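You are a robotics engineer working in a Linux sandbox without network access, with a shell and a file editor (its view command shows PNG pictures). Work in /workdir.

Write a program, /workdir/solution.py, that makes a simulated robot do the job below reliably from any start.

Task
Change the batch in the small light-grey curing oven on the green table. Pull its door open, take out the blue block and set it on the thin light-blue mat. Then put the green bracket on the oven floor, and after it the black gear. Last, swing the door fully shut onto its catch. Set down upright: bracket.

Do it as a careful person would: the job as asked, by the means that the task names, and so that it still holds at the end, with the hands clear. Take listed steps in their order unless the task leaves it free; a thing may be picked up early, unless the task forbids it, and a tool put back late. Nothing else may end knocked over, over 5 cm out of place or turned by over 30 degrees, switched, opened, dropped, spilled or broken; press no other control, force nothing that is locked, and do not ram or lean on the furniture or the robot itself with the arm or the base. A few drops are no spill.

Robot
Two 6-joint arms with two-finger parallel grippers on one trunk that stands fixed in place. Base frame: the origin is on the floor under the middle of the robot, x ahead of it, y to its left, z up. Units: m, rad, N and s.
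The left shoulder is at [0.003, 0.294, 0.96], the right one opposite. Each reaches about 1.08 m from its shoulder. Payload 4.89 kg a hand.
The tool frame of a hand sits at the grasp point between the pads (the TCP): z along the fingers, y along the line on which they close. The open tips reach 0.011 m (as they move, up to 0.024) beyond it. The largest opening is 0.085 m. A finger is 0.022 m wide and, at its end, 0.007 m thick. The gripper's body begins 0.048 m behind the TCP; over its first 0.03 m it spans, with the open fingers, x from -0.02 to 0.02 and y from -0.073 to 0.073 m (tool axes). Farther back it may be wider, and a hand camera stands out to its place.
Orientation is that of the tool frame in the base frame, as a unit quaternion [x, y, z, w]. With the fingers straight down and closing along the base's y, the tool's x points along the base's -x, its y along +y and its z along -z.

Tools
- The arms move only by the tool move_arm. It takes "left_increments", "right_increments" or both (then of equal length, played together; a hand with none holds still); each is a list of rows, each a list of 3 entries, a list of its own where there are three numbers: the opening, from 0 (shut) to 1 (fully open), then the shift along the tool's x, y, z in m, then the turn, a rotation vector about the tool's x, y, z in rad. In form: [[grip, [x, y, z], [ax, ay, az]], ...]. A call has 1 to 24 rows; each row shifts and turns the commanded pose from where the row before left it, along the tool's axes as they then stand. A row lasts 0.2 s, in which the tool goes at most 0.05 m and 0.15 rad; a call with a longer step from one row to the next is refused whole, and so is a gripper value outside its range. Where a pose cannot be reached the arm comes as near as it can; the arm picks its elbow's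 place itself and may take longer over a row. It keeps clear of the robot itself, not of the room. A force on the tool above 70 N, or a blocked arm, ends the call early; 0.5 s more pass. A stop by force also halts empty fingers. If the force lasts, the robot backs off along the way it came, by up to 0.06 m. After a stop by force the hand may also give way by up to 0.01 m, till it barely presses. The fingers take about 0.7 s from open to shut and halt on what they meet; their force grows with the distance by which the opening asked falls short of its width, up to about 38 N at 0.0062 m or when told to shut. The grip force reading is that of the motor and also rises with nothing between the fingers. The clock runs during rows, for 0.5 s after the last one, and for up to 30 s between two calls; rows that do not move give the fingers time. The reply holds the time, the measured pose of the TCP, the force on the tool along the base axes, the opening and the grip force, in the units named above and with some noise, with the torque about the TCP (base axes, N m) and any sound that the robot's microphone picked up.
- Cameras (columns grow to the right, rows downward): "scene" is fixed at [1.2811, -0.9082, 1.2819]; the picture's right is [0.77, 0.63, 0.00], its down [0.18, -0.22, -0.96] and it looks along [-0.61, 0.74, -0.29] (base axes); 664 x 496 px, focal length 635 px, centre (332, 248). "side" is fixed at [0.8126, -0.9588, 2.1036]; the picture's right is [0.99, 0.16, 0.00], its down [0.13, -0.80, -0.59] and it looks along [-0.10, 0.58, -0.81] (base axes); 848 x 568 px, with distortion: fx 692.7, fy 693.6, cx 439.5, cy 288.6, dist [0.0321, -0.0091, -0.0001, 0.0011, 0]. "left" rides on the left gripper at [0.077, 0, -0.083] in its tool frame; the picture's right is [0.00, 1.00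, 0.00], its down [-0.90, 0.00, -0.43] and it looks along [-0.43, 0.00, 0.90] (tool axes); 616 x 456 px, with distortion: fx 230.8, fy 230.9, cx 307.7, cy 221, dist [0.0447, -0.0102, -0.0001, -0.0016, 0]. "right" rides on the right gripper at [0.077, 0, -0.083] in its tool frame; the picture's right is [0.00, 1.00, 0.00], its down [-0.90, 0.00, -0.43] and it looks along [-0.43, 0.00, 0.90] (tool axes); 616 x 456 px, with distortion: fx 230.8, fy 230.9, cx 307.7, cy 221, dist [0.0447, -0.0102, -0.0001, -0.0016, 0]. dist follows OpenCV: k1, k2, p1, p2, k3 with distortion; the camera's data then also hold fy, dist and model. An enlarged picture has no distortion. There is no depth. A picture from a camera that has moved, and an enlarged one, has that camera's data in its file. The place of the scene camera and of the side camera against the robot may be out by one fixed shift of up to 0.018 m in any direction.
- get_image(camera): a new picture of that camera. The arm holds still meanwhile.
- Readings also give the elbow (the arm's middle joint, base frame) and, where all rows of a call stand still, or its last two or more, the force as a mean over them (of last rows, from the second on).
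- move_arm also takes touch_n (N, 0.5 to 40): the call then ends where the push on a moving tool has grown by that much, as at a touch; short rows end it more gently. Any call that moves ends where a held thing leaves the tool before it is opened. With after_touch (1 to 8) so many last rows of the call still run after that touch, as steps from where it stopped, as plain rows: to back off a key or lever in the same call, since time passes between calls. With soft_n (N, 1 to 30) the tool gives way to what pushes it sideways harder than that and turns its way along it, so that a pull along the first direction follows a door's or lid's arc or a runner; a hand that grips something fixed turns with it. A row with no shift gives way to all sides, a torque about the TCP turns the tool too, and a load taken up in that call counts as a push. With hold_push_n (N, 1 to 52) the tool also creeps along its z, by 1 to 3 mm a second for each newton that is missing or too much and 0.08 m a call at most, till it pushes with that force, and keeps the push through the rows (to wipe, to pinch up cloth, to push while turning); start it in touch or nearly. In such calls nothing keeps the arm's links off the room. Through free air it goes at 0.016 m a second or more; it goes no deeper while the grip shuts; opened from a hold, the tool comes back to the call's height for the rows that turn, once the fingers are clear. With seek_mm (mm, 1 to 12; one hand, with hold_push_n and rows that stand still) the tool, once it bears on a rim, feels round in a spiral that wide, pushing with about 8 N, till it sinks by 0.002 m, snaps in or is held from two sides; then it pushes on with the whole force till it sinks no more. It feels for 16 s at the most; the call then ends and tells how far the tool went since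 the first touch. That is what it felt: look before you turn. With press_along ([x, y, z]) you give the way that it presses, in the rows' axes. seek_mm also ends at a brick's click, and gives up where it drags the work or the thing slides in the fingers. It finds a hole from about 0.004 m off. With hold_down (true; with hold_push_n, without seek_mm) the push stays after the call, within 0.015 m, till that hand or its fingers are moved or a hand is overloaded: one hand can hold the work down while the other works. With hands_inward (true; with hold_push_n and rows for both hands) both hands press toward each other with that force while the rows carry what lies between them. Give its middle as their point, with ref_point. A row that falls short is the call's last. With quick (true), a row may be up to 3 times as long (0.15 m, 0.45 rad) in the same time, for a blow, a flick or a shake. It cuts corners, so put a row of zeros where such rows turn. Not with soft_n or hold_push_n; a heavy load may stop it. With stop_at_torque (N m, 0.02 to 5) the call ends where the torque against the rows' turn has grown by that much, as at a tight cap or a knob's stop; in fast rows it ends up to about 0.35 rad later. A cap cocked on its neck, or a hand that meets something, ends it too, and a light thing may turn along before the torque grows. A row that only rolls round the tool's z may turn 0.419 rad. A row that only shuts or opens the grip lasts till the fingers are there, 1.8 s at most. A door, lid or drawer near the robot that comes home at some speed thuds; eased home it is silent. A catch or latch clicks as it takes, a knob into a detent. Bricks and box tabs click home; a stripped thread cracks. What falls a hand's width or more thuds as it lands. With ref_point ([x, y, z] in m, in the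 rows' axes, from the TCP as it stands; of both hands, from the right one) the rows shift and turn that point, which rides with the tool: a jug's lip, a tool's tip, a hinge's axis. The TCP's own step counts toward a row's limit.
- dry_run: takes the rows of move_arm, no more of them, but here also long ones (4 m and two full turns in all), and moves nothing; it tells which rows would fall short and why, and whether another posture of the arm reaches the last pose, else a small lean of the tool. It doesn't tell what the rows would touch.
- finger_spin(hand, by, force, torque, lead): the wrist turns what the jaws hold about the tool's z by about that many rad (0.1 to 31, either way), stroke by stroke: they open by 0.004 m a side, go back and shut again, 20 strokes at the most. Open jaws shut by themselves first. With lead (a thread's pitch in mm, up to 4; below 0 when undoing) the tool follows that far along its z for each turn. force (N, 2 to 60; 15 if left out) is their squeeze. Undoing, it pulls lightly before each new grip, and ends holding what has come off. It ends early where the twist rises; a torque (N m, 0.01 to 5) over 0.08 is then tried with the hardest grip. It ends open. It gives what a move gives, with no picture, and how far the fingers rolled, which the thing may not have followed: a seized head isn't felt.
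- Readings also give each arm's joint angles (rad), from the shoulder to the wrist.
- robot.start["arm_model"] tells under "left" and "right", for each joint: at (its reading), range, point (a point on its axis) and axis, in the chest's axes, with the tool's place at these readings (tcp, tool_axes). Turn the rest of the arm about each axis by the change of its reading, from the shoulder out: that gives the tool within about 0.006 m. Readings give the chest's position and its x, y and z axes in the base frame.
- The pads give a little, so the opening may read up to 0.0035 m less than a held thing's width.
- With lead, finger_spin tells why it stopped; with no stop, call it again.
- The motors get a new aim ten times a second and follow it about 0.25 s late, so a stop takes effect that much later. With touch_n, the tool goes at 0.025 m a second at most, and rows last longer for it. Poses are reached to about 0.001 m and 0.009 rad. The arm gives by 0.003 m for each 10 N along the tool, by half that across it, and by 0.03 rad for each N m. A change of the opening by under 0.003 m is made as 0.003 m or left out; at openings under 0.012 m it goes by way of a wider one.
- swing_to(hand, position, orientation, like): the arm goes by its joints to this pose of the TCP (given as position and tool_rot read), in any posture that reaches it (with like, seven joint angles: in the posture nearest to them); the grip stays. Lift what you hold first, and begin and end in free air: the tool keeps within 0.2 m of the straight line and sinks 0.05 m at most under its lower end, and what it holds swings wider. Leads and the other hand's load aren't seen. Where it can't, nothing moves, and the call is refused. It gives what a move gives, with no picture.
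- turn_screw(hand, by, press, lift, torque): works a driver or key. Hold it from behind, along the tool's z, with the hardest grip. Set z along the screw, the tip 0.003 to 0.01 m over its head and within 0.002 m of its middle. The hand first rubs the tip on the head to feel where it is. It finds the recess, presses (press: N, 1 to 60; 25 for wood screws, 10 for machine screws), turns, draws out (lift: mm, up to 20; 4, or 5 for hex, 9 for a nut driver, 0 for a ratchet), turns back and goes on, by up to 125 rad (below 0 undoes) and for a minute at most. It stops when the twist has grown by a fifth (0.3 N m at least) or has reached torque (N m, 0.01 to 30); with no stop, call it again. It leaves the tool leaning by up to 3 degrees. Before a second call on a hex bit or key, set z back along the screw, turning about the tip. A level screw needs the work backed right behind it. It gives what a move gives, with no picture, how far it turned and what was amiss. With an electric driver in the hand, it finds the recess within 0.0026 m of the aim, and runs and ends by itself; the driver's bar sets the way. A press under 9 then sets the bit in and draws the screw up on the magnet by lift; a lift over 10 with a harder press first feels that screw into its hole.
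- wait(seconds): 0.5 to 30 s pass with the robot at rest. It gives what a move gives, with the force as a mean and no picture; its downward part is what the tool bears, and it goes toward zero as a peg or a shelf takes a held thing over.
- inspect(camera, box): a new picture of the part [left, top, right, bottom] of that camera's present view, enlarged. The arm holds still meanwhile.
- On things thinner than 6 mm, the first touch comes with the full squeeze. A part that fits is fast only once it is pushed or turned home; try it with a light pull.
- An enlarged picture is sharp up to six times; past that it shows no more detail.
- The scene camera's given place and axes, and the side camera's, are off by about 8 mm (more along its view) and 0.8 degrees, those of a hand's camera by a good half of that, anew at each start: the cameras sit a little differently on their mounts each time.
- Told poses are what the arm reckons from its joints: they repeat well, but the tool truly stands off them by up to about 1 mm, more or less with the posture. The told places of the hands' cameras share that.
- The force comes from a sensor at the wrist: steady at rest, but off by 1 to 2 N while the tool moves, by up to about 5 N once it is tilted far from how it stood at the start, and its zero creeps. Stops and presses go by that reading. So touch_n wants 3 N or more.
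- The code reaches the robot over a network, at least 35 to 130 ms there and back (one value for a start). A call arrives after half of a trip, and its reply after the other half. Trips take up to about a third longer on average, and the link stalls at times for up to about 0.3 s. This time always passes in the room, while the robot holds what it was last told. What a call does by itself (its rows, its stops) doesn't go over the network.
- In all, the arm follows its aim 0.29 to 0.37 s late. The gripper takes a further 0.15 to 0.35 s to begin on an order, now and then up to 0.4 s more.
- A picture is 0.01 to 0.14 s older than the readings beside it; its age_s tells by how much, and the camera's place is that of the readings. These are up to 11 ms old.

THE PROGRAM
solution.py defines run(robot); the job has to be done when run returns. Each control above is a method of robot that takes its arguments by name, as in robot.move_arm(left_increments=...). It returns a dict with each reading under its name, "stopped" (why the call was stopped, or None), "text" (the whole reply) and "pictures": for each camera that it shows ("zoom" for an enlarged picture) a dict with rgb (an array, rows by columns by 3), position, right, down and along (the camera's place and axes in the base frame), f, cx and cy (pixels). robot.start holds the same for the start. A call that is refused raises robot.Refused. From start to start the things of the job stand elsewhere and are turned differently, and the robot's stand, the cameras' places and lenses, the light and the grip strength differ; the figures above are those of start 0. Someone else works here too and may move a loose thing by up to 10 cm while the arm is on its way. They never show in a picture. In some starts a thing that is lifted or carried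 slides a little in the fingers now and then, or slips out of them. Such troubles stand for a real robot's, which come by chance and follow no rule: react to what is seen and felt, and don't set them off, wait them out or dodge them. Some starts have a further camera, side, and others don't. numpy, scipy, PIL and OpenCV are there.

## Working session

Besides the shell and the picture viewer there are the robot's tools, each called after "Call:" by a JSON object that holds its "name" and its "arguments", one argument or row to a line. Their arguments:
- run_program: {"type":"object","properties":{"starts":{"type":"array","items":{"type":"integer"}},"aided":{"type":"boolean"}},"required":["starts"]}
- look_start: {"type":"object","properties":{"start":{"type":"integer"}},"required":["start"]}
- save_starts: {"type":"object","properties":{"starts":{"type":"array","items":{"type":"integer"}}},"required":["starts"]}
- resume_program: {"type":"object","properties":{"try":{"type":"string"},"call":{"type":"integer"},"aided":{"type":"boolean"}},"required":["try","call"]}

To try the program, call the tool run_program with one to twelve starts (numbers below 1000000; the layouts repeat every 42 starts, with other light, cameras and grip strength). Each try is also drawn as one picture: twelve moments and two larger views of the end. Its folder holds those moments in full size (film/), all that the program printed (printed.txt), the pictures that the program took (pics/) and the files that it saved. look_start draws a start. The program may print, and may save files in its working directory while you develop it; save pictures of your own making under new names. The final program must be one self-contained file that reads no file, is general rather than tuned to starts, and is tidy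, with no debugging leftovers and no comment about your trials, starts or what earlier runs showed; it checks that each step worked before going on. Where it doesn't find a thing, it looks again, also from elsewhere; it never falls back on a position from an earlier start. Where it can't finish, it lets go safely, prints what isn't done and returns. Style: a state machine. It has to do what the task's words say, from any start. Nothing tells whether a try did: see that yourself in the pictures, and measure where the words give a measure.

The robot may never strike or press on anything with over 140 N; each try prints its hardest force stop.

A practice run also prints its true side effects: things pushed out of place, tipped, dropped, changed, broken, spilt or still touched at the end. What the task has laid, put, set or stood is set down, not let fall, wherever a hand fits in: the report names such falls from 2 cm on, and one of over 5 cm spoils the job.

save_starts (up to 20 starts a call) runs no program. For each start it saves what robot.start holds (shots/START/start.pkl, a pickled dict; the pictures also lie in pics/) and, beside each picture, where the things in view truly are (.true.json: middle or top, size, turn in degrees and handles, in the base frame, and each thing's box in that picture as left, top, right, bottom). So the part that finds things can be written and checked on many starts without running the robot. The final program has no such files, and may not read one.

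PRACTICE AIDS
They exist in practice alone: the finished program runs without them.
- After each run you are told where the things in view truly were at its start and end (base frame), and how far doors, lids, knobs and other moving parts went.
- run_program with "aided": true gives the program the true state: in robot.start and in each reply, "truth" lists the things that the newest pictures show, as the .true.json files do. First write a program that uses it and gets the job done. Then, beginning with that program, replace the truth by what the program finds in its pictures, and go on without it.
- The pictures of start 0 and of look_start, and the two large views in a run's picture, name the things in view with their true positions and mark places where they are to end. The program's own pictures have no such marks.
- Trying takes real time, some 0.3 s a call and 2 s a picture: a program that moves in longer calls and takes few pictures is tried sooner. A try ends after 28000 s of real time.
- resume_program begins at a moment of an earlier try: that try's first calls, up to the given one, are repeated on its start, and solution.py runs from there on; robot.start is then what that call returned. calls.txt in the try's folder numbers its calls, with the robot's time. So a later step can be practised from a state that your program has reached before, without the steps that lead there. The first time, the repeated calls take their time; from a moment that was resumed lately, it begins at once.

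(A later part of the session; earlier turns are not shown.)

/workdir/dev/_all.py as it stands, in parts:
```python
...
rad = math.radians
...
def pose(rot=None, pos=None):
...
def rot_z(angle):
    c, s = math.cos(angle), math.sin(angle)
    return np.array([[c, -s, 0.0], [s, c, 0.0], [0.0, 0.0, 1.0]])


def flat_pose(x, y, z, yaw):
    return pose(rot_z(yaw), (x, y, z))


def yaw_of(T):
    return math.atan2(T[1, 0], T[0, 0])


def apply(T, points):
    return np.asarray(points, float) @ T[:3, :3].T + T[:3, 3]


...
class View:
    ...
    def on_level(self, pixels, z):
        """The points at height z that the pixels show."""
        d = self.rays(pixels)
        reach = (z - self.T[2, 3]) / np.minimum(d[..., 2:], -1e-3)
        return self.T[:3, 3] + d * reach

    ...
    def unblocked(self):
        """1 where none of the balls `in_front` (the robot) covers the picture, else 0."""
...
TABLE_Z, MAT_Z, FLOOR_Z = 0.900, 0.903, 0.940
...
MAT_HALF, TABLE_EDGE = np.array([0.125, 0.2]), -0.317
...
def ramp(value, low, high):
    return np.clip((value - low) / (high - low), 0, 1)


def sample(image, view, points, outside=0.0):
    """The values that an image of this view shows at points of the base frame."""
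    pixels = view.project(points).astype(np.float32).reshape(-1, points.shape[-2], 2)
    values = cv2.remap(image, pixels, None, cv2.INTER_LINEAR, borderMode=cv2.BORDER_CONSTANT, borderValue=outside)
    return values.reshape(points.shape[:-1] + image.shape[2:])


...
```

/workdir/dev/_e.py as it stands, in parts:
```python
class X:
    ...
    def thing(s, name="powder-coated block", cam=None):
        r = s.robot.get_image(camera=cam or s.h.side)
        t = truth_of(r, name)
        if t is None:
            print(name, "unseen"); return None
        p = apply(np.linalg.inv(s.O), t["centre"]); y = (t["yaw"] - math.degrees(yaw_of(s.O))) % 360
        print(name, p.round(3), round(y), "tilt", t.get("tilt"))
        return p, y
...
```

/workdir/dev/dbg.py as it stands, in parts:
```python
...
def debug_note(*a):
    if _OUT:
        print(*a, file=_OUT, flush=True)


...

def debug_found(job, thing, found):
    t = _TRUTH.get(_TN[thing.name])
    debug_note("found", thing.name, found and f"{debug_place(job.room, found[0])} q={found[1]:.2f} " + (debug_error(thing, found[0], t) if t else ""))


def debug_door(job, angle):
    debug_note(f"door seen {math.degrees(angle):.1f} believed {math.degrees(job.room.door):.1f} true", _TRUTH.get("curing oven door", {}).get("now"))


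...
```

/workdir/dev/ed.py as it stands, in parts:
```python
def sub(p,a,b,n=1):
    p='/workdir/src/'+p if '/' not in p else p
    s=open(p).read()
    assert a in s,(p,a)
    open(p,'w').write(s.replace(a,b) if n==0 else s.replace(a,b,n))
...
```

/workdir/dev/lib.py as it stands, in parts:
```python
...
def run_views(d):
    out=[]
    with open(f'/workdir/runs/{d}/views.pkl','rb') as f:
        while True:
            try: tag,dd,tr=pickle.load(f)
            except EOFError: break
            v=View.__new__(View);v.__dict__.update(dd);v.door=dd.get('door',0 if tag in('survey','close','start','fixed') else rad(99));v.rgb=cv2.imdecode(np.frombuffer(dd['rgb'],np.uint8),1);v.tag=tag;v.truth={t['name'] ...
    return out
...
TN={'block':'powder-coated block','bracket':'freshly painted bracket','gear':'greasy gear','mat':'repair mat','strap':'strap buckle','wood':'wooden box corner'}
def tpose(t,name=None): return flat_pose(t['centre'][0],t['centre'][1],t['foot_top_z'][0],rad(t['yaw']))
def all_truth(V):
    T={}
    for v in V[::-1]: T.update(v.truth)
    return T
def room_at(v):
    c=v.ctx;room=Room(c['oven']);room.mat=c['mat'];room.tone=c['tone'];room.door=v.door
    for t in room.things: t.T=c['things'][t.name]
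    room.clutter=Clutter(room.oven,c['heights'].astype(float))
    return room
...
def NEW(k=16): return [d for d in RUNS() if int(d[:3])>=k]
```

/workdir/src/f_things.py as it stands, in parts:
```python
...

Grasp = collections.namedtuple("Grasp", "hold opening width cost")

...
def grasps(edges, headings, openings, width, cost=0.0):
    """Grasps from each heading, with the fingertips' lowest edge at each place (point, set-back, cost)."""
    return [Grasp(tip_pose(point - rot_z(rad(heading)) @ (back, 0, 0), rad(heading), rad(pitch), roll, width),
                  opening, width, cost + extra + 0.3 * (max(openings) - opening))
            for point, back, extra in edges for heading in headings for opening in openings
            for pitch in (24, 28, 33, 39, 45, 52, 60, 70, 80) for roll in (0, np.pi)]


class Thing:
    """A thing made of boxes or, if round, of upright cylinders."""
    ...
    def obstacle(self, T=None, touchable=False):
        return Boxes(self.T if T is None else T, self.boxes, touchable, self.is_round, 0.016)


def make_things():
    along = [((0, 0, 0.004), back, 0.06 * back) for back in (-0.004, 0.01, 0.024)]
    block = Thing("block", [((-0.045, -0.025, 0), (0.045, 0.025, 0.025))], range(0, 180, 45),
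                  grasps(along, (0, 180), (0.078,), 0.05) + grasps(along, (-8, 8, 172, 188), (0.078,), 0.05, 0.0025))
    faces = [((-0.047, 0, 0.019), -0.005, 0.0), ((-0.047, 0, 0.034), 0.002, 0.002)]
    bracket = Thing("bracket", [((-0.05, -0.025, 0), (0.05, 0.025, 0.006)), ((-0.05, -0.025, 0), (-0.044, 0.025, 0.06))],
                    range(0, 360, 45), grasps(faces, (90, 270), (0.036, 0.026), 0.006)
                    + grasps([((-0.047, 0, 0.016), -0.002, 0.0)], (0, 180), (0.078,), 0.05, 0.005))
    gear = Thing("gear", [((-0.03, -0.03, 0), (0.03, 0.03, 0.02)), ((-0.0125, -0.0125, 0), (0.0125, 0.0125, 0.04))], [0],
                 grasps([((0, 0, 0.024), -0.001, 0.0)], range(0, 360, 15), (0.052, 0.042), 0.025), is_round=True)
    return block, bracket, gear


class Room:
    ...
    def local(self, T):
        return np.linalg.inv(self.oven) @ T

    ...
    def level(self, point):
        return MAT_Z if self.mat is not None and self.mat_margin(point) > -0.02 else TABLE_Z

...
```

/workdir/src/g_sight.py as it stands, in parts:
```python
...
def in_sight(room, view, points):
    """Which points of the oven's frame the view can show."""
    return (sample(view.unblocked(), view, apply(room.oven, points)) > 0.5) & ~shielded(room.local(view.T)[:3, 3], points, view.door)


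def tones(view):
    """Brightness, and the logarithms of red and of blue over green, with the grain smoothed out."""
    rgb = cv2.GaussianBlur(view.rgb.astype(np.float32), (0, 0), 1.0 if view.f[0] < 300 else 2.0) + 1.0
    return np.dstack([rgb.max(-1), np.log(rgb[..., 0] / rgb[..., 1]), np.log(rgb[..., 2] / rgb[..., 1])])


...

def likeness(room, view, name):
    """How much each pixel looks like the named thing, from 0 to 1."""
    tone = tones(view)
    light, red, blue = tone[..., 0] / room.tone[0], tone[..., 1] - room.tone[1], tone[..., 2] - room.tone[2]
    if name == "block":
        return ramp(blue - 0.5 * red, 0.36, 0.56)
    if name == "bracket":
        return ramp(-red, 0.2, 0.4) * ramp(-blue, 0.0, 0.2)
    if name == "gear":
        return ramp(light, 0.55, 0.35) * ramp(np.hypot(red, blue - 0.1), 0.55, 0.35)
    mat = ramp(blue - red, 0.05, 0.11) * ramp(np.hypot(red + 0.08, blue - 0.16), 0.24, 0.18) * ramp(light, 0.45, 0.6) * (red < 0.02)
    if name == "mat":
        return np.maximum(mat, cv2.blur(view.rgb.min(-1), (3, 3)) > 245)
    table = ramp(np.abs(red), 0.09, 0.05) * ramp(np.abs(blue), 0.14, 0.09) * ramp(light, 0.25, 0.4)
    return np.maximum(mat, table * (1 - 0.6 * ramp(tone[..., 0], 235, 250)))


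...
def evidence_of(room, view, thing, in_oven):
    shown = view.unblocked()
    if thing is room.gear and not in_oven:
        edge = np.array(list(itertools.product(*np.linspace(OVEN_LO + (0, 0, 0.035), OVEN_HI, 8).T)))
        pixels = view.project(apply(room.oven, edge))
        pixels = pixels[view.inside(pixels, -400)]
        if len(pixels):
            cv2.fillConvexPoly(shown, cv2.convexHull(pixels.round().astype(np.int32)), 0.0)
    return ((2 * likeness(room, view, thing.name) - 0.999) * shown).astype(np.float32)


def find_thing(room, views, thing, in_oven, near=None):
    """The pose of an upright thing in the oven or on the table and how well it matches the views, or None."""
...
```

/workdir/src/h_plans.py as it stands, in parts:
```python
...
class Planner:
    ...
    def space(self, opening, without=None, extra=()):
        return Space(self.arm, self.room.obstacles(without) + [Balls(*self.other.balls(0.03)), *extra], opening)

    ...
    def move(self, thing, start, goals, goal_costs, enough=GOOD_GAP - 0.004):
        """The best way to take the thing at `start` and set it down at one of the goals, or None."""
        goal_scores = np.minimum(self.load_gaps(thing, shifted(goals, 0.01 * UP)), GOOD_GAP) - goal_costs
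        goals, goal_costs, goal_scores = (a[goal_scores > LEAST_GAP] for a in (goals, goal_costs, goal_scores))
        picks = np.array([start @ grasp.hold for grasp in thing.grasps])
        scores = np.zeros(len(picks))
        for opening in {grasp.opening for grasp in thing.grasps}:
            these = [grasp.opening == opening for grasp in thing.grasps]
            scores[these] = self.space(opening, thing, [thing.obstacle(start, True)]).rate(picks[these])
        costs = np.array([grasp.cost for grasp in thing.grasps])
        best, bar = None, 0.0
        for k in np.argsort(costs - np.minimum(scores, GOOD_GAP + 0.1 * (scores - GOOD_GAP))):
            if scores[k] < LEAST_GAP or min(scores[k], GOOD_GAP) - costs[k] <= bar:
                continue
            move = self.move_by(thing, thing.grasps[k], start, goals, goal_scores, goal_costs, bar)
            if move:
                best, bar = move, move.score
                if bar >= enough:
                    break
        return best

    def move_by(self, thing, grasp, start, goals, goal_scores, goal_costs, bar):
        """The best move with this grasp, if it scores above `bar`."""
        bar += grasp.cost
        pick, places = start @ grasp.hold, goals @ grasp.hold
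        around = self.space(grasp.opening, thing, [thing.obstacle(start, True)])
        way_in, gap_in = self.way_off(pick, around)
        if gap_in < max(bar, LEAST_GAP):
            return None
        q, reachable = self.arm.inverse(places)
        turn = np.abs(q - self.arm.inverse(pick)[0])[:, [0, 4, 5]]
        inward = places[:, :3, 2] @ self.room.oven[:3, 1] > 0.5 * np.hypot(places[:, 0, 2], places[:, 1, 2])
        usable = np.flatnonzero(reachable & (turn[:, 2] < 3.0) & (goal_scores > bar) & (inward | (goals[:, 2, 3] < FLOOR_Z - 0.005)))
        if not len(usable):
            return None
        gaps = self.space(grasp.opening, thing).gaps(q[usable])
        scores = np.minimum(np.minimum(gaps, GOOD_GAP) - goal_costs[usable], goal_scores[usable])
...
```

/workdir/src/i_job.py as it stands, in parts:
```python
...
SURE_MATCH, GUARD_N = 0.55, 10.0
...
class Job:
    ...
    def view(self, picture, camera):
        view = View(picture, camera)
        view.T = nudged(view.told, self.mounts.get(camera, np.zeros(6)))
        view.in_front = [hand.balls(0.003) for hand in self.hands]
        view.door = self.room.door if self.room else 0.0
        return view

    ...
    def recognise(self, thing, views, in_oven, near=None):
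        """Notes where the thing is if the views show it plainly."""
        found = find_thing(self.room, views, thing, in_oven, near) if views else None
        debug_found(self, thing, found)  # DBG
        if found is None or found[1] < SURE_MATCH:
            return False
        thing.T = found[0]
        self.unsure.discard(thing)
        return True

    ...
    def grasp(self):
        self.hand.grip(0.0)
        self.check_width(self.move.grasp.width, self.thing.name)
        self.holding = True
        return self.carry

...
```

```bash
cd /workdir; python3 - <<'EOF'
import sys; sys.path.insert(0,'dev')
from ed import *
sub('g_sight.py','''    if name == "block":
        return ramp(blue - 0.5 * red, 0.36, 0.56)
''','''    if name == "block":
        return np.maximum(ramp(blue - 0.5 * red, 0.36, 0.56), bluer_than_mat(room, view, tone))
''')
sub('g_sight.py','''def likeness(room, view, name):''','''def bluer_than_mat(room, view, tone):
    """Tells the block from the mat where bright light makes both of them pale."""
    points = apply(room.local(room.mat), np.insert(MAT_HALF * list(itertools.product(np.linspace(-0.9, 0.9, 21), repeat=2)), 2, 0, 1))
    shown = sample(tone, view, apply(room.oven, points))[in_sight(room, view, points)]
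    if len(shown) < 40:
        return 0.0
    light, _, blue = np.median(shown, 0)
    return ramp(tone[..., 2] - blue, 0.04, 0.08) * ramp(tone[..., 2] + 0.4 * tone[..., 1], -0.01, 0.02) * ramp(tone[..., 0] / light, 0.6, 0.75)


def likeness(room, view, name):''')
sub('g_sight.py','''    shown = view.unblocked()
    if thing is room.gear and not in_oven:''','''    shown = view.unblocked()
    if thing is not room.gear:
        shown *= tones(view)[..., 0] > 7
    elif not in_oven:''')
# skewed grasps
sub('f_things.py','"Grasp", "hold opening width cost")','"Grasp", "hold opening width cost skew", defaults=[0.0])')
sub('f_things.py','''    along = [((0, 0, 0.004), back, 0.06 * back) for back in (-0.004, 0.01, 0.024)]
    block = Thing("block", [((-0.045, -0.025, 0), (0.045, 0.025, 0.025))], range(0, 180, 45),
                  grasps(along, (0, 180), (0.078,), 0.05) + grasps(along, (-8, 8, 172, 188), (0.078,), 0.05, 0.0025))''',
'''    square = grasps([((0, 0, 0.004), back, 0.06 * back) for back in (-0.004, 0.01, 0.024)], (0, 180), (0.078,), 0.05)
    askew = [grasp._replace(skew=rad(skew), cost=grasp.cost + 0.0025) for grasp in square for skew in (-8, 8)]
    block = Thing("block", [((-0.045, -0.025, 0), (0.045, 0.025, 0.025))], range(0, 180, 45), square + askew)''')
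sub('h_plans.py','picks = np.array([start @ grasp.hold for grasp in thing.grasps])','picks = np.array([start @ pose(rot_z(grasp.skew)) @ grasp.hold for grasp in thing.grasps])')
sub('h_plans.py','''        pick, places = start @ grasp.hold, goals @ grasp.hold
        around = self.space(grasp.opening, thing, [thing.obstacle(start, True)])
''','''        around = self.space(grasp.opening, thing, [thing.obstacle(start, True)])
        start = start @ pose(rot_z(grasp.skew))
        pick, places = start @ grasp.hold, goals @ grasp.hold
''')
sub('i_job.py','''        debug_found(self, thing, found)  # DBG
''','''        found = debug_found(self, thing, found, in_oven)  # DBG
''')
sub('/workdir/dev/dbg.py','def debug_found(job, thing, found):','def debug_found(job, thing, found, in_oven):')
sub('/workdir/dev/dbg.py','''if t else ""))
''','''if t else ""))
    if t and (t["foot_top_z"][0] > 0.93) == in_oven and t["tilt"] < 5 and (found is None or found[1] < SURE_MATCH or np.linalg.norm(found[0][:2, 3] - t["centre"][:2]) > 0.015):
        debug_note("VISION FAIL", thing.name, job.robot._n)
        return flat_pose(*t["centre"][:2], FLOOR_Z if in_oven else job.room.level(np.array(t["centre"])), rad(t["yaw"])), 1.0
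    return found
''')
EOF
dev/build.sh; cd dev; cat > t22.py <<'EOF'
from lib import *
# re-run find_thing on recorded groups of views
for d in (sys.argv[2:] or NEW()):
    V=run_views(d);o=d[4:]
    for k,g in itertools.groupby(V,key=lambda v:v.tag):
        g=list(g)
        if k not in('close','inside','search'): continue
        room=room_at(g[0]);th=getattr(room,sys.argv[1])
        for gg in ([g[i:i+2] for i in range(0,len(g),2)] if k!='search' else [g]):
            t=all_truth(gg).get(TN[th.name])
            if not t or t['tilt']>5: continue
            ino=t['foot_top_z'][0]>0.93
            if ino!=(k=='inside'): continue
            if k=='close' and np.linalg.norm(gg[0].on_level(gg[0].c,0.9)[:2]-t['centre'][:2])>0.08: continue
            F=find_thing(room,gg,th,ino,tpose(t) if k!='search' else None)
            sym={'block':180,'bracket':360,'gear':1e-3}[th.name]
            if F is None: o+=f' |{gg[0].ctx["n"]}{k[0]} None';continue
            e=(F[0][:2,3]-t['centre'][:2])@room.oven[:2,:2]*1000;a=(math.degrees(yaw_of(F[0]))-t['yaw']+sym/2)%sym-sym/2
            o+=f' |{gg[0].ctx["n"]}{k[0]} {e[0]:.0f},{e[1]:.0f},{a:.0f} {F[1]:.2f}'
    print(o[:400])
EOF
python3 t22.py block
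```

```text
start0 |50i -1,5,2 0.97 |63i -0,4,0 0.99 |76i 1,3,2 0.99 |118s 3,1,0 0.78 |136s 2,2,1 0.95 |154s 4,1,0 0.94 |172s 3,1,-0 0.95 |190s 2,1,0 0.97
start5 |49i 0,1,0 0.89 |63i -1,-1,1 0.98 |106s -2,-1,-1 0.97 |196s -1,0,1 0.97 |226s -1,0,1 0.98 |256s -1,2,1 0.89 |286s -1,0,1 0.97
```

Call:
{"name": "run_program", "arguments": {
  "starts": [1,3,4,6,8,9,10,11,12,13],
  "aided": true
}}

```text
start 1: the program ran to its end; ended at 320 s after 187 calls; force stops 0; side effects: none; picture: runs/017_start1/film.png
truly, at the start (base frame, m): curing oven door middle [0.786, 0.104, 1.049], turned to 0.0 degrees (shut 0.0, open 105.0); repair mat middle [0.646, -0.021, 0.901], turned 48.0 degrees; freshly painted bracket middle [0.795, -0.231, 0.93], turned 57.0 degrees; greasy gear middle [0.847, -0.34, 0.92], turned 148.0 degrees; strap buckle middle [0.605, 0.036, 0.909], turned 56.0 degrees
truly, at the end (base frame, m): curing oven door middle [0.786, 0.104, 1.049], turned to 0.0 degrees (shut 0.0, open 105.0); powder-coated block middle [0.663, -0.046, 0.915], turned 76.0 degrees; repair mat middle [0.646, -0.021, 0.901], turned 48.0 degrees; freshly painted bracket middle [0.9, 0.137, 0.97], turned 90.0 degrees; greasy gear middle [0.818, 0.162, 0.96], turned 105.0 degrees; curing oven dial middle [0.926, -0.036, 1.03], turned to -0.0 degrees (shut 0.0, open 270.0); strap buckle middle [0.605, 0.036, 0.909], turned 56.0 degrees
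truly, parts that move: curing oven door turns from 0 (shut) to 105 (open) degrees: 0 at the start, 0 to 102.2 on the way, 0 at the end; curing oven dial turns from 0 (shut) to 270 (open) degrees: -0 at the start, -0 to -0 on the way, -0 at the end; glue gun switch turns from 0 (shut) to 50 (open) degrees: -0 at the start, -0 to -0 on the way, -0 at the end; glue gun trigger slides from 0 (shut) to 3 (open) mm: -0 at the start, -0 to -0 on the way, -0 at the end; assembly table left top drawer slides from 0 (shut) to 383 (open) mm: 0 at the start, 0 to 0 on the way, 0 at the end; glue stick slides from 0 (shut) to 45 (open) mm: 0 at the start, 0 to 0 on the way, 0 at the end; assembly table left second drawer slides from 0 (shut) to 383 (open) mm: 0 at the start, 0 to 0 on the way, 0 at the end; assembly table left third drawer slides from 0 (shut) to 383 (open) mm: 0 at the start, 0 to 0 on the way, 0 at the end
Done: the block is on the mat, the bracket and the gear are in the oven and its door is shut.

start 3: the program ran to its end; ended at 402 s after 225 calls; force stops 0; side effects: none; picture: runs/017_start3/film.png
truly, at the start (base frame, m): curing oven door middle [0.929, 0.318, 1.049], turned to 0.0 degrees (shut 0.0, open 105.0); powder-coated block middle [1.031, 0.293, 0.952], turned 166.0 degrees; repair mat middle [0.743, 0.267, 0.901], turned -171.0 degrees; freshly painted bracket middle [0.713, -0.097, 0.93], turned -172.0 degrees; greasy gear middle [0.664, 0.007, 0.92], turned 35.0 degrees
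truly, at the end (base frame, m): curing oven door middle [0.929, 0.318, 1.049], turned to 0.0 degrees (shut 0.0, open 105.0); powder-coated block middle [0.749, 0.291, 0.915], turned -165.0 degrees; repair mat middle [0.743, 0.267, 0.901], turned -171.0 degrees; freshly painted bracket middle [1.033, 0.362, 0.97], turned -45.0 degrees; greasy gear middle [0.994, 0.287, 0.96], turned -40.0 degrees; curing oven dial middle [0.93, 0.12, 1.03], turned to -0.0 degrees (shut 0.0, open 270.0); strap buckle middle [0.739, 0.197, 0.909], turned -163.0 degrees
truly, parts that move: curing oven door turns from 0 (shut) to 105 (open) degrees: 0 at the start, 0 to 101.9 on the way, 0 at the end; curing oven dial turns from 0 (shut) to 270 (open) degrees: -0 at the start, -0 to -0 on the way, -0 at the end; glue gun switch turns from 0 (shut) to 50 (open) degrees: -0 at the start, -0 to -0 on the way, -0 at the end; glue gun trigger slides from 0 (shut) to 3 (open) mm: -0 at the start, -0 to -0 on the way, -0 at the end; assembly table left top drawer slides from 0 (shut) to 383 (open) mm: 0 at the start, 0 to 0 on the way, 0 at the end; glue stick slides from 0 (shut) to 45 (open) mm: 0 at the start, 0 to 0 on the way, 0 at the end; assembly table left second drawer slides from 0 (shut) to 383 (open) mm: 0 at the start, 0 to 0 on the way, 0 at the end; assembly table left third drawer slides from 0 (shut) to 383 (open) mm: 0 at the start, 0 to 0 on the way, 0 at the end
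Done: the block is on the mat, the bracket and the gear are in the oven and its door is shut.

start 4: the program ran to its end; ended at 361 s after 200 calls; force stops 0; side effects: none; picture: runs/017_start4/film.png
truly, at the start (base frame, m): curing oven door middle [0.644, 0.034, 1.049], turned to 0.0 degrees (shut 0.0, open 105.0); powder-coated block middle [0.76, 0.247, 0.952], turned -87.0 degrees; repair mat middle [0.589, -0.158, 0.901], turned -117.0 degrees; freshly painted bracket middle [0.73, -0.462, 0.93], turned 143.0 degrees; floor of the curing oven top [0.757, 0.134, 0.94], turned -45.0 degrees; greasy gear middle [0.838, -0.449, 0.92], turned -104.0 degrees; strap buckle middle [0.644, -0.202, 0.909], turned -109.0 degrees; curing oven dial middle [0.785, -0.106, 1.03], turned to -0.0 degrees (shut 0.0, open 270.0)
truly, at the end (base frame, m): curing oven door middle [0.644, 0.034, 1.049], turned to 0.0 degrees (shut 0.0, open 105.0); powder-coated block middle [0.571, -0.135, 0.915], turned -119.0 degrees; repair mat middle [0.589, -0.158, 0.901], turned -117.0 degrees; freshly painted bracket middle [0.746, 0.192, 0.97], turned 150.0 degrees; floor of the curing oven top [0.757, 0.134, 0.94], turned -45.0 degrees; greasy gear middle [0.676, 0.089, 0.96], turned -14.0 degrees; curing oven dial middle [0.785, -0.106, 1.03], turned to -0.0 degrees (shut 0.0, open 270.0); strap buckle middle [0.644, -0.202, 0.909], turned -109.0 degrees
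truly, parts that move: curing oven door turns from 0 (shut) to 105 (open) degrees: 0 at the start, 0 to 102.3 on the way, 0 at the end; curing oven dial turns from 0 (shut) to 270 (open) degrees: -0 at the start, -0 to -0 on the way, -0 at the end; glue gun switch turns from 0 (shut) to 50 (open) degrees: -0 at the start, -0 to -0 on the way, -0 at the end; glue gun trigger slides from 0 (shut) to 3 (open) mm: -0 at the start, -0 to -0 on the way, -0 at the end; glue stick slides from 0 (shut) to 45 (open) mm: 0 at the start, 0 to 0 on the way, 0 at the end; assembly table left top drawer slides from 0 (shut) to 383 (open) mm: 0 at the start, 0 to 0 on the way, 0 at the end; assembly table left second drawer slides from 0 (shut) to 383 (open) mm: 0 at the start, 0 to 0 on the way, 0 at the end; assembly table left third drawer slides from 0 (shut) to 383 (open) mm: 0 at the start, 0 to 0 on the way, 0 at the end
Trouble: the fingertips didn't meet the block
Done: the block is on the mat, the bracket and the gear are in the oven and its door is shut.

start 6: the program ran to its end; ended at 326 s after 181 calls; force stops 0; side effects: none; picture: runs/017_start6/film.png
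truly, at the start (base frame, m): curing oven door middle [0.715, 0.104, 1.049], turned to 0.0 degrees (shut 0.0, open 105.0); powder-coated block middle [0.864, 0.123, 0.952], turned -169.0 degrees; repair mat middle [0.557, -0.017, 0.901], turned 61.0 degrees; freshly painted bracket middle [0.902, -0.342, 0.93], turned 140.0 degrees; greasy gear middle [0.727, -0.201, 0.92], turned 88.0 degrees; strap buckle middle [0.504, 0.029, 0.909], turned 69.0 degrees
truly, at the end (base frame, m): curing oven door middle [0.715, 0.104, 1.049], turned to 0.0 degrees (shut 0.0, open 105.0); powder-coated block middle [0.565, -0.02, 0.915], turned -164.0 degrees; repair mat middle [0.557, -0.017, 0.901], turned 61.0 degrees; freshly painted bracket middle [0.802, 0.246, 0.97], turned 150.0 degrees; greasy gear middle [0.786, 0.127, 0.96], turned 60.0 degrees; curing oven dial middle [0.856, -0.036, 1.03], turned to -0.0 degrees (shut 0.0, open 270.0); strap buckle middle [0.504, 0.029, 0.909], turned 69.0 degrees
truly, parts that move: curing oven door turns from 0 (shut) to 105 (open) degrees: 0 at the start, 0 to 101.9 on the way, 0 at the end; curing oven dial turns from 0 (shut) to 270 (open) degrees: -0 at the start, -0 to -0 on the way, -0 at the end; glue gun switch turns from 0 (shut) to 50 (open) degrees: -0 at the start, -0 to -0 on the way, -0 at the end; glue gun trigger slides from 0 (shut) to 3 (open) mm: -0 at the start, -0 to -0 on the way, -0 at the end; glue stick slides from 0 (shut) to 45 (open) mm: 0 at the start, 0 to 0 on the way, 0 at the end; assembly table left top drawer slides from 0 (shut) to 383 (open) mm: 0 at the start, 0 to 0 on the way, 0 at the end; heat gun switch turns from 0 (shut) to 50 (open) degrees: -0 at the start, -0 to -0 on the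 way, -0 at the end; assembly table left second drawer slides from 0 (shut) to 383 (open) mm: 0 at the start, 0 to 0 on the way, 0 at the end
Done: the block is on the mat, the bracket and the gear are in the oven and its door is shut.

start 8: the program ran to its end; ended at 368 s after 212 calls; force stops 0; side effects: none; picture: runs/017_start8/film.png
truly, at the start (base frame, m): curing oven door middle [0.786, 0.104, 1.049], turned to 0.0 degrees (shut 0.0, open 105.0); repair mat middle [0.595, 0.027, 0.901], turned 135.0 degrees; freshly painted bracket middle [0.86, -0.229, 0.93], turned 7.0 degrees; greasy gear middle [0.655, -0.178, 0.92], turned -53.0 degrees; strap buckle middle [0.536, -0.011, 0.909], turned 143.0 degrees
truly, at the end (base frame, m): curing oven door middle [0.786, 0.104, 1.049], turned to 0.0 degrees (shut 0.0, open 105.0); powder-coated block middle [0.615, 0.042, 0.915], turned -120.0 degrees; repair mat middle [0.595, 0.027, 0.901], turned 135.0 degrees; freshly painted bracket middle [0.83, 0.207, 0.97], turned 1.0 degrees; greasy gear middle [0.856, 0.127, 0.96], turned -82.0 degrees; curing oven dial middle [0.926, -0.036, 1.03], turned to -0.0 degrees (shut 0.0, open 270.0); strap buckle middle [0.536, -0.011, 0.909], turned 143.0 degrees
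truly, parts that move: curing oven door turns from 0 (shut) to 105 (open) degrees: 0 at the start, 0 to 102.3 on the way, 0 at the end; curing oven dial turns from 0 (shut) to 270 (open) degrees: -0 at the start, -0 to -0 on the way, -0 at the end; glue gun switch turns from 0 (shut) to 50 (open) degrees: -0 at the start, -0 to -0 on the way, -0 at the end; glue gun trigger slides from 0 (shut) to 3 (open) mm: -0 at the start, -0 to -0 on the way, -0 at the end; assembly table left top drawer slides from 0 (shut) to 383 (open) mm: 0 at the start, 0 to 0 on the way, 0 at the end; glue stick slides from 0 (shut) to 45 (open) mm: 0 at the start, 0 to 0 on the way, 0 at the end; assembly table left second drawer slides from 0 (shut) to 383 (open) mm: 0 at the start, 0 to 0 on the way, 0 at the end; assembly table left third drawer slides from 0 (shut) to 383 (open) mm: 0 at the start, 0 to 0 on the way, 0 at the end
Trouble: stopped in row 8 (right hand): the held thing left the tool; the commanded pose is now the measured 
Done: the block is on the mat, the bracket and the gear are in the oven and its door is shut.

start 9: the program ran to its end; ended at 339 s after 191 calls; force stops 0; side effects: none; picture: runs/017_start9/film.png
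truly, at the start (base frame, m): curing oven door middle [0.644, 0.034, 1.049], turned to 0.0 degrees (shut 0.0, open 105.0); repair mat middle [0.449, -0.039, 0.901], turned 135.0 degrees; freshly painted bracket middle [0.795, -0.397, 0.93], turned 41.0 degrees; greasy gear middle [0.573, -0.247, 0.92], turned 132.0 degrees; strap buckle middle [0.39, -0.077, 0.909], turned 143.0 degrees; curing oven dial middle [0.785, -0.106, 1.03], turned to -0.0 degrees (shut 0.0, open 270.0); wooden box corner middle [0.813, -0.219, 0.935], turned -45.0 degrees
truly, at the end (base frame, m): curing oven door middle [0.644, 0.034, 1.049], turned to 0.0 degrees (shut 0.0, open 105.0); powder-coated block middle [0.462, -0.022, 0.915], turned -106.0 degrees; repair mat middle [0.449, -0.039, 0.901], turned 135.0 degrees; freshly painted bracket middle [0.771, 0.111, 0.97], turned 105.0 degrees; greasy gear middle [0.692, 0.099, 0.96], turned -77.0 degrees; curing oven dial middle [0.785, -0.106, 1.03], turned to -0.0 degrees (shut 0.0, open 270.0); strap buckle middle [0.39, -0.077, 0.909], turned 143.0 degrees; wooden box corner middle [0.813, -0.219, 0.935], turned -45.0 degrees
truly, parts that move: curing oven door turns from 0 (shut) to 105 (open) degrees: 0 at the start, 0 to 101.8 on the way, 0 at the end; curing oven dial turns from 0 (shut) to 270 (open) degrees: -0 at the start, -0 to -0 on the way, -0 at the end; glue gun switch turns from 0 (shut) to 50 (open) degrees: -0 at the start, -0 to -0 on the way, -0 at the end; glue gun trigger slides from 0 (shut) to 3 (open) mm: -0 at the start, -0 to -0 on the way, -0 at the end; glue stick slides from 0 (shut) to 45 (open) mm: 0 at the start, 0 to 0 on the way, 0 at the end; assembly table left top drawer slides from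 0 (shut) to 383 (open) mm: 0 at the start, 0 to 0 on the way, 0 at the end; assembly table left second drawer slides from 0 (shut) to 383 (open) mm: 0 at the start, 0 to 0 on the way, 0 at the end; assembly table left third drawer slides from 0 (shut) to 383 (open) mm: 0 at the start, 0 to 0 on the way, 0 at the end
Done: the block is on the mat, the bracket and the gear are in the oven and its door is shut.

start 10: the program ran to its end; ended at 335 s after 192 calls; force stops 0; side effects: none; picture: runs/017_start10/film.png
truly, at the start (base frame, m): curing oven door middle [0.786, 0.104, 1.049], turned to 0.0 degrees (shut 0.0, open 105.0); powder-coated block middle [0.882, 0.1, 0.952], turned 91.0 degrees; repair mat middle [0.653, -0.028, 0.901], turned 60.0 degrees; freshly painted bracket middle [0.893, -0.384, 0.93], turned 70.0 degrees; greasy gear middle [0.789, -0.289, 0.92], turned -53.0 degrees; strap buckle middle [0.6, 0.02, 0.909], turned 68.0 degrees
truly, at the end (base frame, m): curing oven door middle [0.786, 0.104, 1.049], turned to 0.0 degrees (shut 0.0, open 105.0); powder-coated block middle [0.672, -0.05, 0.915], turned 90.0 degrees; repair mat middle [0.653, -0.028, 0.901], turned 60.0 degrees; freshly painted bracket middle [0.912, 0.182, 0.97], turned 105.0 degrees; greasy gear middle [0.822, 0.162, 0.96], turned 97.0 degrees; curing oven dial middle [0.926, -0.036, 1.03], turned to -0.0 degrees (shut 0.0, open 270.0); strap buckle middle [0.6, 0.02, 0.909], turned 68.0 degrees
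truly, parts that move: curing oven door turns from 0 (shut) to 105 (open) degrees: 0 at the start, 0 to 102.7 on the way, 0 at the end; curing oven dial turns from 0 (shut) to 270 (open) degrees: -0 at the start, -0 to -0 on the way, -0 at the end; glue gun switch turns from 0 (shut) to 50 (open) degrees: -0 at the start, -0 to -0 on the way, -0 at the end; assembly table left top drawer slides from 0 (shut) to 383 (open) mm: 0 at the start, 0 to 0 on the way, 0 at the end; glue stick slides from 0 (shut) to 45 (open) mm: 0 at the start, 0 to 0 on the way, 0 at the end; assembly table left second drawer slides from 0 (shut) to 383 (open) mm: 0 at the start, 0 to 0 on the way, 0 at the end; glue gun trigger slides from 0 (shut) to 3 (open) mm: -0 at the start, -0 to -0 on the way, -0 at the end; assembly table left third drawer slides from 0 (shut) to 383 (open) mm: 0 at the start, 0 to 0 on the way, 0 at the end
Done: the block is on the mat, the bracket and the gear are in the oven and its door is shut.

start 11: the program ran to its end; ended at 251 s after 145 calls; force stops 0; side effects: none; picture: runs/017_start11/film.png
truly, at the start (base frame, m): curing oven door middle [0.68, -0.002, 1.049], turned to 0.0 degrees (shut 0.0, open 105.0); powder-coated block middle [0.754, 0.037, 0.952], turned -12.0 degrees; repair mat middle [0.559, -0.196, 0.901], turned -134.0 degrees; freshly painted bracket middle [0.963, -0.589, 0.93], turned -30.0 degrees; greasy gear middle [0.842, -0.258, 0.92], turned -88.0 degrees; strap buckle middle [0.598, -0.255, 0.909], turned -126.0 degrees
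truly, at the end (base frame, m): curing oven door middle [0.447, 0.008, 1.049], turned to 101.9 degrees (shut 0.0, open 105.0); powder-coated block middle [0.559, -0.195, 0.915], turned 45.0 degrees; repair mat middle [0.559, -0.196, 0.901], turned -134.0 degrees; freshly painted bracket middle [0.627, -0.014, 0.932], turned 64.0 degrees; greasy gear middle [0.842, -0.258, 0.92], turned -88.0 degrees; strap buckle middle [0.598, -0.255, 0.909], turned -126.0 degrees; curing oven dial middle [0.82, -0.142, 1.03], turned to -0.0 degrees (shut 0.0, open 270.0); assembly table left top drawer middle [0.7, -0.191, 0.786], slid to 0.0 (shut 0.0, open 0.383); assembly table left second drawer middle [0.7, -0.191, 0.686], slid to 0.0 (shut 0.0, open 0.383)
truly, parts that move: curing oven door turns from 0 (shut) to 105 (open) degrees: 0 at the start, 0 to 101.9 on the way, 101.9 at the end; curing oven dial turns from 0 (shut) to 270 (open) degrees: -0 at the start, -0 to -0 on the way, -0 at the end; glue gun switch turns from 0 (shut) to 50 (open) degrees: -0 at the start, -0 to -0 on the way, -0 at the end; glue gun trigger slides from 0 (shut) to 3 (open) mm: -0 at the start, -0 to -0 on the way, -0 at the end; glue stick slides from 0 (shut) to 45 (open) mm: 0 at the start, 0 to 0 on the way, 0 at the end; heat gun switch turns from 0 (shut) to 50 (open) degrees: -0 at the start, -0 to -0 on the way, -0 at the end; assembly table left top drawer slides from 0 (shut) to 383 (open) mm: 0 at the start, 0 to 0 on the way, 0 at the end; assembly table left second drawer slides from 0 (shut) to 383 (open) mm: 0 at the start, 0 to 0 on the way, 0 at the end
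Trouble: stopped in row 4 (right hand): the force on the tool changed by as much as was asked; the commanded 
Trouble: there is no way to move the bracket
Trouble: there is no way to move the bracket
Trouble: there is no way to move the bracket
Trouble: there is no way to move the bracket
Not done.

start 12: the program ran to its end; ended at 345 s after 187 calls; force stops 0; side effects: none; picture: runs/017_start12/film.png
truly, at the start (base frame, m): curing oven door middle [0.458, -0.927, 1.049], turned to 0.0 degrees (shut 0.0, open 105.0); repair mat middle [0.364, -0.753, 0.901], turned 45.0 degrees; freshly painted bracket middle [0.21, -0.947, 0.93], turned 11.0 degrees; floor of the curing oven top [0.559, -1.039, 0.94], turned -135.0 degrees; greasy gear middle [-0.011, -1.063, 0.92], turned -54.0 degrees; strap buckle middle [0.326, -0.695, 0.909], turned 53.0 degrees; curing oven dial middle [0.319, -1.068, 1.03], turned to -0.0 degrees (shut 0.0, open 270.0); wooden box corner middle [0.184, -1.118, 0.935], turned -135.0 degrees; assembly table left top drawer middle [0.269, -0.948, 0.786], slid to 0.0 (shut 0.0, open 0.383)
truly, at the end (base frame, m): curing oven door middle [0.458, -0.927, 1.049], turned to 0.0 degrees (shut 0.0, open 105.0); powder-coated block middle [0.375, -0.776, 0.915], turned -60.0 degrees; repair mat middle [0.364, -0.753, 0.901], turned 45.0 degrees; freshly painted bracket middle [0.601, -1.047, 0.97], turned 45.0 degrees; floor of the curing oven top [0.559, -1.039, 0.94], turned -135.0 degrees; curing oven dial middle [0.319, -1.068, 1.03], turned to -0.0 degrees (shut 0.0, open 270.0); strap buckle middle [0.326, -0.695, 0.909], turned 53.0 degrees
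truly, parts that move: curing oven door turns from 0 (shut) to 105 (open) degrees: 0 at the start, 0 to 101.9 on the way, 0 at the end; curing oven dial turns from 0 (shut) to 270 (open) degrees: -0 at the start, -0 to -0 on the way, -0 at the end; assembly table left top drawer slides from 0 (shut) to 383 (open) mm: 0 at the start, 0 to 0 on the way, 0 at the end; assembly table left second drawer slides from 0 (shut) to 383 (open) mm: 0 at the start, 0 to 0 on the way, 0 at the end; glue gun trigger slides from 0 (shut) to 3 (open) mm: -0 at the start, -0 to -0 on the way, -0 at the end; assembly table left third drawer slides from 0 (shut) to 383 (open) mm: 0 at the start, 0 to 0 on the way, 0 at the end
Done: the block is on the mat, the bracket and the gear are in the oven and its door is shut.

start 13: the program ran to its end; ended at 415 s after 227 calls; force stops 0; side effects: none; picture: runs/017_start13/film.png
truly, at the start (base frame, m): curing oven door middle [0.715, 0.034, 1.049], turned to 0.0 degrees (shut 0.0, open 105.0); powder-coated block middle [0.918, 0.121, 0.952], turned -64.0 degrees; repair mat middle [0.625, -0.14, 0.901], turned 33.0 degrees; freshly painted bracket middle [0.81, -0.476, 0.93], turned -10.0 degrees; greasy gear middle [0.991, -0.519, 0.92], turned 149.0 degrees; strap buckle middle [0.6, -0.074, 0.909], turned 41.0 degrees
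truly, at the end (base frame, m): curing oven door middle [0.715, 0.034, 1.049], turned to 0.0 degrees (shut 0.0, open 105.0); powder-coated block middle [0.645, -0.156, 0.915], turned -134.0 degrees; repair mat middle [0.625, -0.14, 0.901], turned 33.0 degrees; freshly painted bracket middle [0.755, 0.137, 0.97], turned 0.0 degrees; greasy gear middle [0.783, 0.059, 0.96], turned 150.0 degrees; curing oven dial middle [0.856, -0.106, 1.03], turned to -0.0 degrees (shut 0.0, open 270.0); strap buckle middle [0.6, -0.074, 0.909], turned 41.0 degrees
truly, parts that move: curing oven door turns from 0 (shut) to 105 (open) degrees: 0 at the start, 0 to 102.1 on the way, 0 at the end; curing oven dial turns from 0 (shut) to 270 (open) degrees: -0 at the start, -0 to -0 on the way, -0 at the end; glue gun switch turns from 0 (shut) to 50 (open) degrees: -0 at the start, -0 to -0 on the way, -0 at the end; glue gun trigger slides from 0 (shut) to 3 (open) mm: -0 at the start, -0 to -0 on the way, -0 at the end; glue stick slides from 0 (shut) to 45 (open) mm: 0 at the start, 0 to 0 on the way, 0 at the end; assembly table left top drawer slides from 0 (shut) to 383 (open) mm: 0 at the start, 0 to 0 on the way, 0 at the end; heat gun switch turns from 0 (shut) to 50 (open) degrees: -0 at the start, -0 to -0 on the way, -0 at the end; assembly table left second drawer slides from 0 (shut) to 383 (open) mm: 0 at the start, 0 to 0 on the way, 0 at the end
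Trouble: the fingertips didn't meet the block
Done: the block is on the mat, the bracket and the gear are in the oven and its door is shut.
```

```bash
cd /workdir; grep -c "VISION FAIL" runs/017*/moves.txt; grep -B1 "VISION FAIL" runs/017*/moves.txt | grep found | cut -c10-150; echo; grep -h "set down dz" runs/017*/moves.txt | awk '{printf "%s ",$4*1000}'; echo; grep -h "door seen" runs/017*/moves.txt | awk '{printf "%s/%s ",$3,$7}'; echo; grep -h "^click" runs/017*/moves.txt | uniq -c; grep -h "oven error" runs/017*/moves.txt
```

```text
runs/017_start1/moves.txt:0
runs/017_start10/moves.txt:0
runs/017_start11/moves.txt:0
runs/017_start12/moves.txt:0
runs/017_start13/moves.txt:0
runs/017_start3/moves.txt:3
runs/017_start4/moves.txt:2
runs/017_start6/moves.txt:0
runs/017_start8/moves.txt:0
runs/017_start9/moves.txt:0
start3/moves.txt-found block (0.134,0.070,0.940,-104) q=0.53 err [1.7 0.6 0. ] -1deg h=0.025
start3/moves.txt-found block (0.129,0.069,0.940,93) q=0.48 err [-3.  -0.2  0. ] -1deg h=0.025
start3/moves.txt-found block (0.178,0.067,0.940,113) q=0.53 err [-1.9  0.9  0. ] 1deg h=0.025
start4/moves.txt-found bracket (0.122,0.358,0.940,18) q=0.09 err [ -63.6 -149.7    0. ] 177deg h=0.060
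start4/moves.txt-found bracket (0.109,0.198,0.940,-165) q=0.52 err [1.2 1.8 0. ] 0deg h=0.060

-3.1 -0.7 11.4 0.5 -0.9 2 -0.8 -3.4 -0.1 1.2 -1.8 1.2 -2.4 -2.8 0.2 1.8 -3.7 1.5 1.7 -1 0.5 7.3 4.7 4.4 0.2 -3.5 0.3 1.7 
103.5/102.2 0.0/0.0 102.5/102.6 0.0/0.0 102.5/101.9 102.0/101.9 0.0/0.0 102.5/102.1 1.5/0.0 102.5/101.9 1.0/0.0 103.0/102.3 1.0/0.0 102.5/101.9 0.0/0.0 103.0/102.3 0.0/0.0 103.0/101.8 0.0/0.0 
      9 click True
first 247 oven error [-2.5 -0.7] 0.34
survey 5 261 oven error [-0.  -0.6] 0.41
first 220 oven error [-7.3  8.9] 0.19
survey 5 225 oven error [3.2 0.1] 0.04
first 248 oven error [ 6.4 -0.9] 0.48
survey 5 418 oven error [ 1.2 -2.5] 0.2
first 136 oven error [4.4 2.3] -0.03
survey 5 339 oven error [ 0.5 -3. ] 0.16
first 260 oven error [ 3.4 10.7] -0.09
survey 5 310 oven error [-0.  -2.1] 0.12
first 233 oven error [-4.5  4.5] -0.01
survey 5 338 oven error [ 0.1 -1.4] 0.29
first 240 oven error [-1.  3.] 0.2
survey 5 361 oven error [ 1.8 -2.3] 0.07
first 250 oven error [8.2 2.9] 0.08
survey 5 271 oven error [ 3.6 -0.7] 0.16
first 256 oven error [ 4.8 -2.4] -0.28
survey 5 251 oven error [ 2.7 -1.3] 0.17
first 207 oven error [-2.4 -7.2] 0.39
survey 5 358 oven error [ 0.9 -2.5] 0.15
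```

```bash
cd /workdir; sed -n '/plan bracket/,/TROUBLE there/p' runs/017_start11/moves.txt | cut -c1-210 | head -50; echo; grep -B12 -A14 "TROUBLE" runs/017_start8/moves.txt | cut -c1-260
```

```text
== plan bracket [95] cpu=11
plan bracket 11mm p45u h105 w0.05 z0.989 (0.764,-0.205,0.900,14) -> (0.107,0.155,0.940,105)
== approach bracket [95] cpu=12
  [96] t=165.7 r n=21  off=3.2mm/0.009 F=[-2.2 -0.7  3. ] w=0.0000 gf=23.0  
  [97] t=167.4 r n=1  off=2.9mm/0.009 F=[-1.6 -0.4  2.9] w=0.0789 gf=0.0  
  truth check err [-0.4  0.2  0. ] 0deg h=0.060 {'tilt': 0}
still there bracket (array([-1.,  0.]), 0.934858472276076, 0.9366990291262136)
  [100] t=173.2 r n=4 ['touch_n'] off=3.0mm/0.009 F=[-2.4 -1.5  2.6] w=0.0789 gf=0.0  
  truth check err [-0.4  0.2  0. ] 0deg h=0.060 {'tilt': 0}
still there bracket (array([-1. , -1.5]), 0.8566061365059486, 0.8921377517868746)
== grasp bracket [102] cpu=12
  [103] t=176.4 r n=1  off=3.0mm/0.010 F=[-1.7 -0.5  3.1] w=0.0499 gf=27.8  
== carry bracket [103] cpu=12
  [104] t=177.9 r n=4  off=2.4mm/0.008 F=[-2.1 -1.  -0.6] w=0.0499 gf=27.9  
  truth lifted err [  0.1   0.4 -15.9] -1deg h=0.074 {'tilt': 8}
  [107] t=180.5 r n=4  off=3.4mm/0.009 F=[-1.6 -1.2 -1.3] w=0.0499 gf=27.6  
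  truth carried err [ -0.7  -0.3 -15.7] -1deg h=0.074 {'tilt': 8}
  [110] t=187.1 r n=24  off=1.6mm/0.011 F=[-2.2 -1.1 -0.5] w=0.0499 gf=27.8  
  [111] t=189.2 r n=7  off=2.3mm/0.012 F=[-1.6 -0.9 -1. ] w=0.0499 gf=27.6  
  truth carried err [ -0.3  -0.7 -16.4] -1deg h=0.075 {'tilt': 9}
  [114] t=191.6 r n=3  off=1.7mm/0.012 F=[-1.9 -0.5 -0.3] w=0.0499 gf=28.0  
  truth carried err [ -0.2  -0.4 -17.2] -1deg h=0.075 {'tilt': 9}
  [117] t=195.8 r n=11 ['touch_n'] off=161.3mm/0.011 F=[-1.3  0.   2.8] w=0.0499 gf=27.4 stopped in row 4 (right hand): the force on the tool changed by as much as was asked; the commanded pose now lies on the 
TROUBLE stopped in row 4 (right hand): the force on the tool changed by as much as was asked; the commanded pose now lies on the row's line, as far along as the tool got
== recover bracket [117] cpu=12
  [118] t=196.9 r n=24 ['touch_n'] off=34.9mm/0.010 F=[-3.5 -2.9  0.7] w=0.0499 gf=28.3 stopped in row 3 (right hand): the force on the tool changed by as much as was asked; the commanded pose now lies on the r
  [119] t=198.5 r n=1  off=0.2mm/0.005 F=[-1.3 -1.2  2.3] w=0.0789 gf=0.0  
  [120] t=203.2 r n=4 ['touch_n'] off=1.2mm/0.004 F=[-0.8 -1.   1.8] w=0.0789 gf=0.1  
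== choose bracket [120] cpu=12
== locate bracket [120] cpu=12
  [121] t=204.9 r n=1  off=1.2mm/0.003 F=[-1.3 -1.2  1.4] w=0.0000 gf=22.7  
  [122] t=210.4 r n=24  off=1.3mm/0.003 F=[-1.4 -0.5  0.7] w=0.0000 gf=22.8  
  [123] t=211.4 r n=2  off=1.6mm/0.008 F=[-0.5 -0.1  0.8] w=0.0000 gf=22.8  
  [126] t=214.1 r n=4  off=1.4mm/0.004 F=[-1.7  0.5  1.5] w=0.0000 gf=22.8  
found bracket (0.118,-0.034,0.900,110) q=0.98 err [ 0.2 -1.8  0. ] -1deg h=0.064
== choose bracket [128] cpu=12
== plan bracket [128] cpu=12
TROUBLE there is no way to move the bracket
== plan bracket [134] cpu=21
TROUBLE there is no way to move the bracket
== plan bracket [140] cpu=30
TROUBLE there is no way to move the bracket
== plan bracket [146] cpu=32
TROUBLE there is no way to move the bracket

  [132] t=235.1 r n=1  off=0.6mm/0.004 F=[-1.5 -0.3  1.5] w=0.0524 gf=0.1  
  truth check err [-0.4  3.2  0. ] 0deg h=0.040 {'tilt': 0}
still there gear (array([-0.5,  0.5]), 0.7975906723522099, 0.81023634279141)
  [135] t=241.2 r n=4 ['touch_n'] off=0.5mm/0.005 F=[-0.9 -0.6  1. ] w=0.0524 gf=0.1  
  truth check err [-0.4  3.2  0. ] 0deg h=0.040 {'tilt': 0}
still there gear (array([-1.5,  1.5]), 0.9624808514069176, 0.9825017544749681)
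== grasp gear [137] cpu=14
  [138] t=244.1 r n=1  off=0.3mm/0.005 F=[-0.7  0.5  1.4] w=0.0259 gf=40.7  
== carry gear [138] cpu=14
  [139] t=245.7 r n=4  off=0.5mm/0.005 F=[-0.7 -0.7 -2.1] w=0.0259 gf=41.1  
  truth lifted err [ 0.4  1.  -0.2] -0deg h=0.040 {'tilt': 0}
  [142] t=249.2 r n=12  off=88.0mm/0.095 F=[-0.7 -0.8  0.9] w=0.0000 gf=32.5 stopped in row 8 (right hand): the held thing left the tool; the commanded pose is now the measured one 
TROUBLE stopped in row 8 (right hand): the held thing left the tool; the commanded pose is now the measured one
== recover gear [142] cpu=14
  [143] t=250.8 r n=1  off=0.3mm/0.003 F=[-0.9 -0.8  0.8] w=0.0521 gf=0.2  
  [144] t=255.6 r n=4 ['touch_n'] off=0.5mm/0.003 F=[-0.4 -0.8  1. ] w=0.0521 gf=0.1  
== choose gear [144] cpu=14
== locate gear [144] cpu=14
  [145] t=257.4 r n=1  off=0.6mm/0.003 F=[-0.1 -0.4  0.7] w=0.0000 gf=31.7  
  [146] t=259.0 r n=3  off=0.4mm/0.003 F=[-0.2 -0.4 -0.2] w=0.0000 gf=31.9  
  [149] t=261.9 r n=4  off=0.7mm/0.003 F=[-1.7  0.3  1.7] w=0.0000 gf=32.0  
found gear (0.233,-0.203,0.900,45) q=0.93 err [-1.7  1.   0. ] 0deg h=0.040
== choose gear [151] cpu=14
== plan gear [151] cpu=14
plan gear 18mm p52 h105 w0.025 z0.949 (0.233,-0.203,0.900,45) -> (0.182,0.075,0.940,15)
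== approach gear [151] cpu=15
  [152] t=265.9 r n=5  off=0.2mm/0.006 F=[-1.2 -0.5  0.6] w=0.0000 gf=31.9  
```

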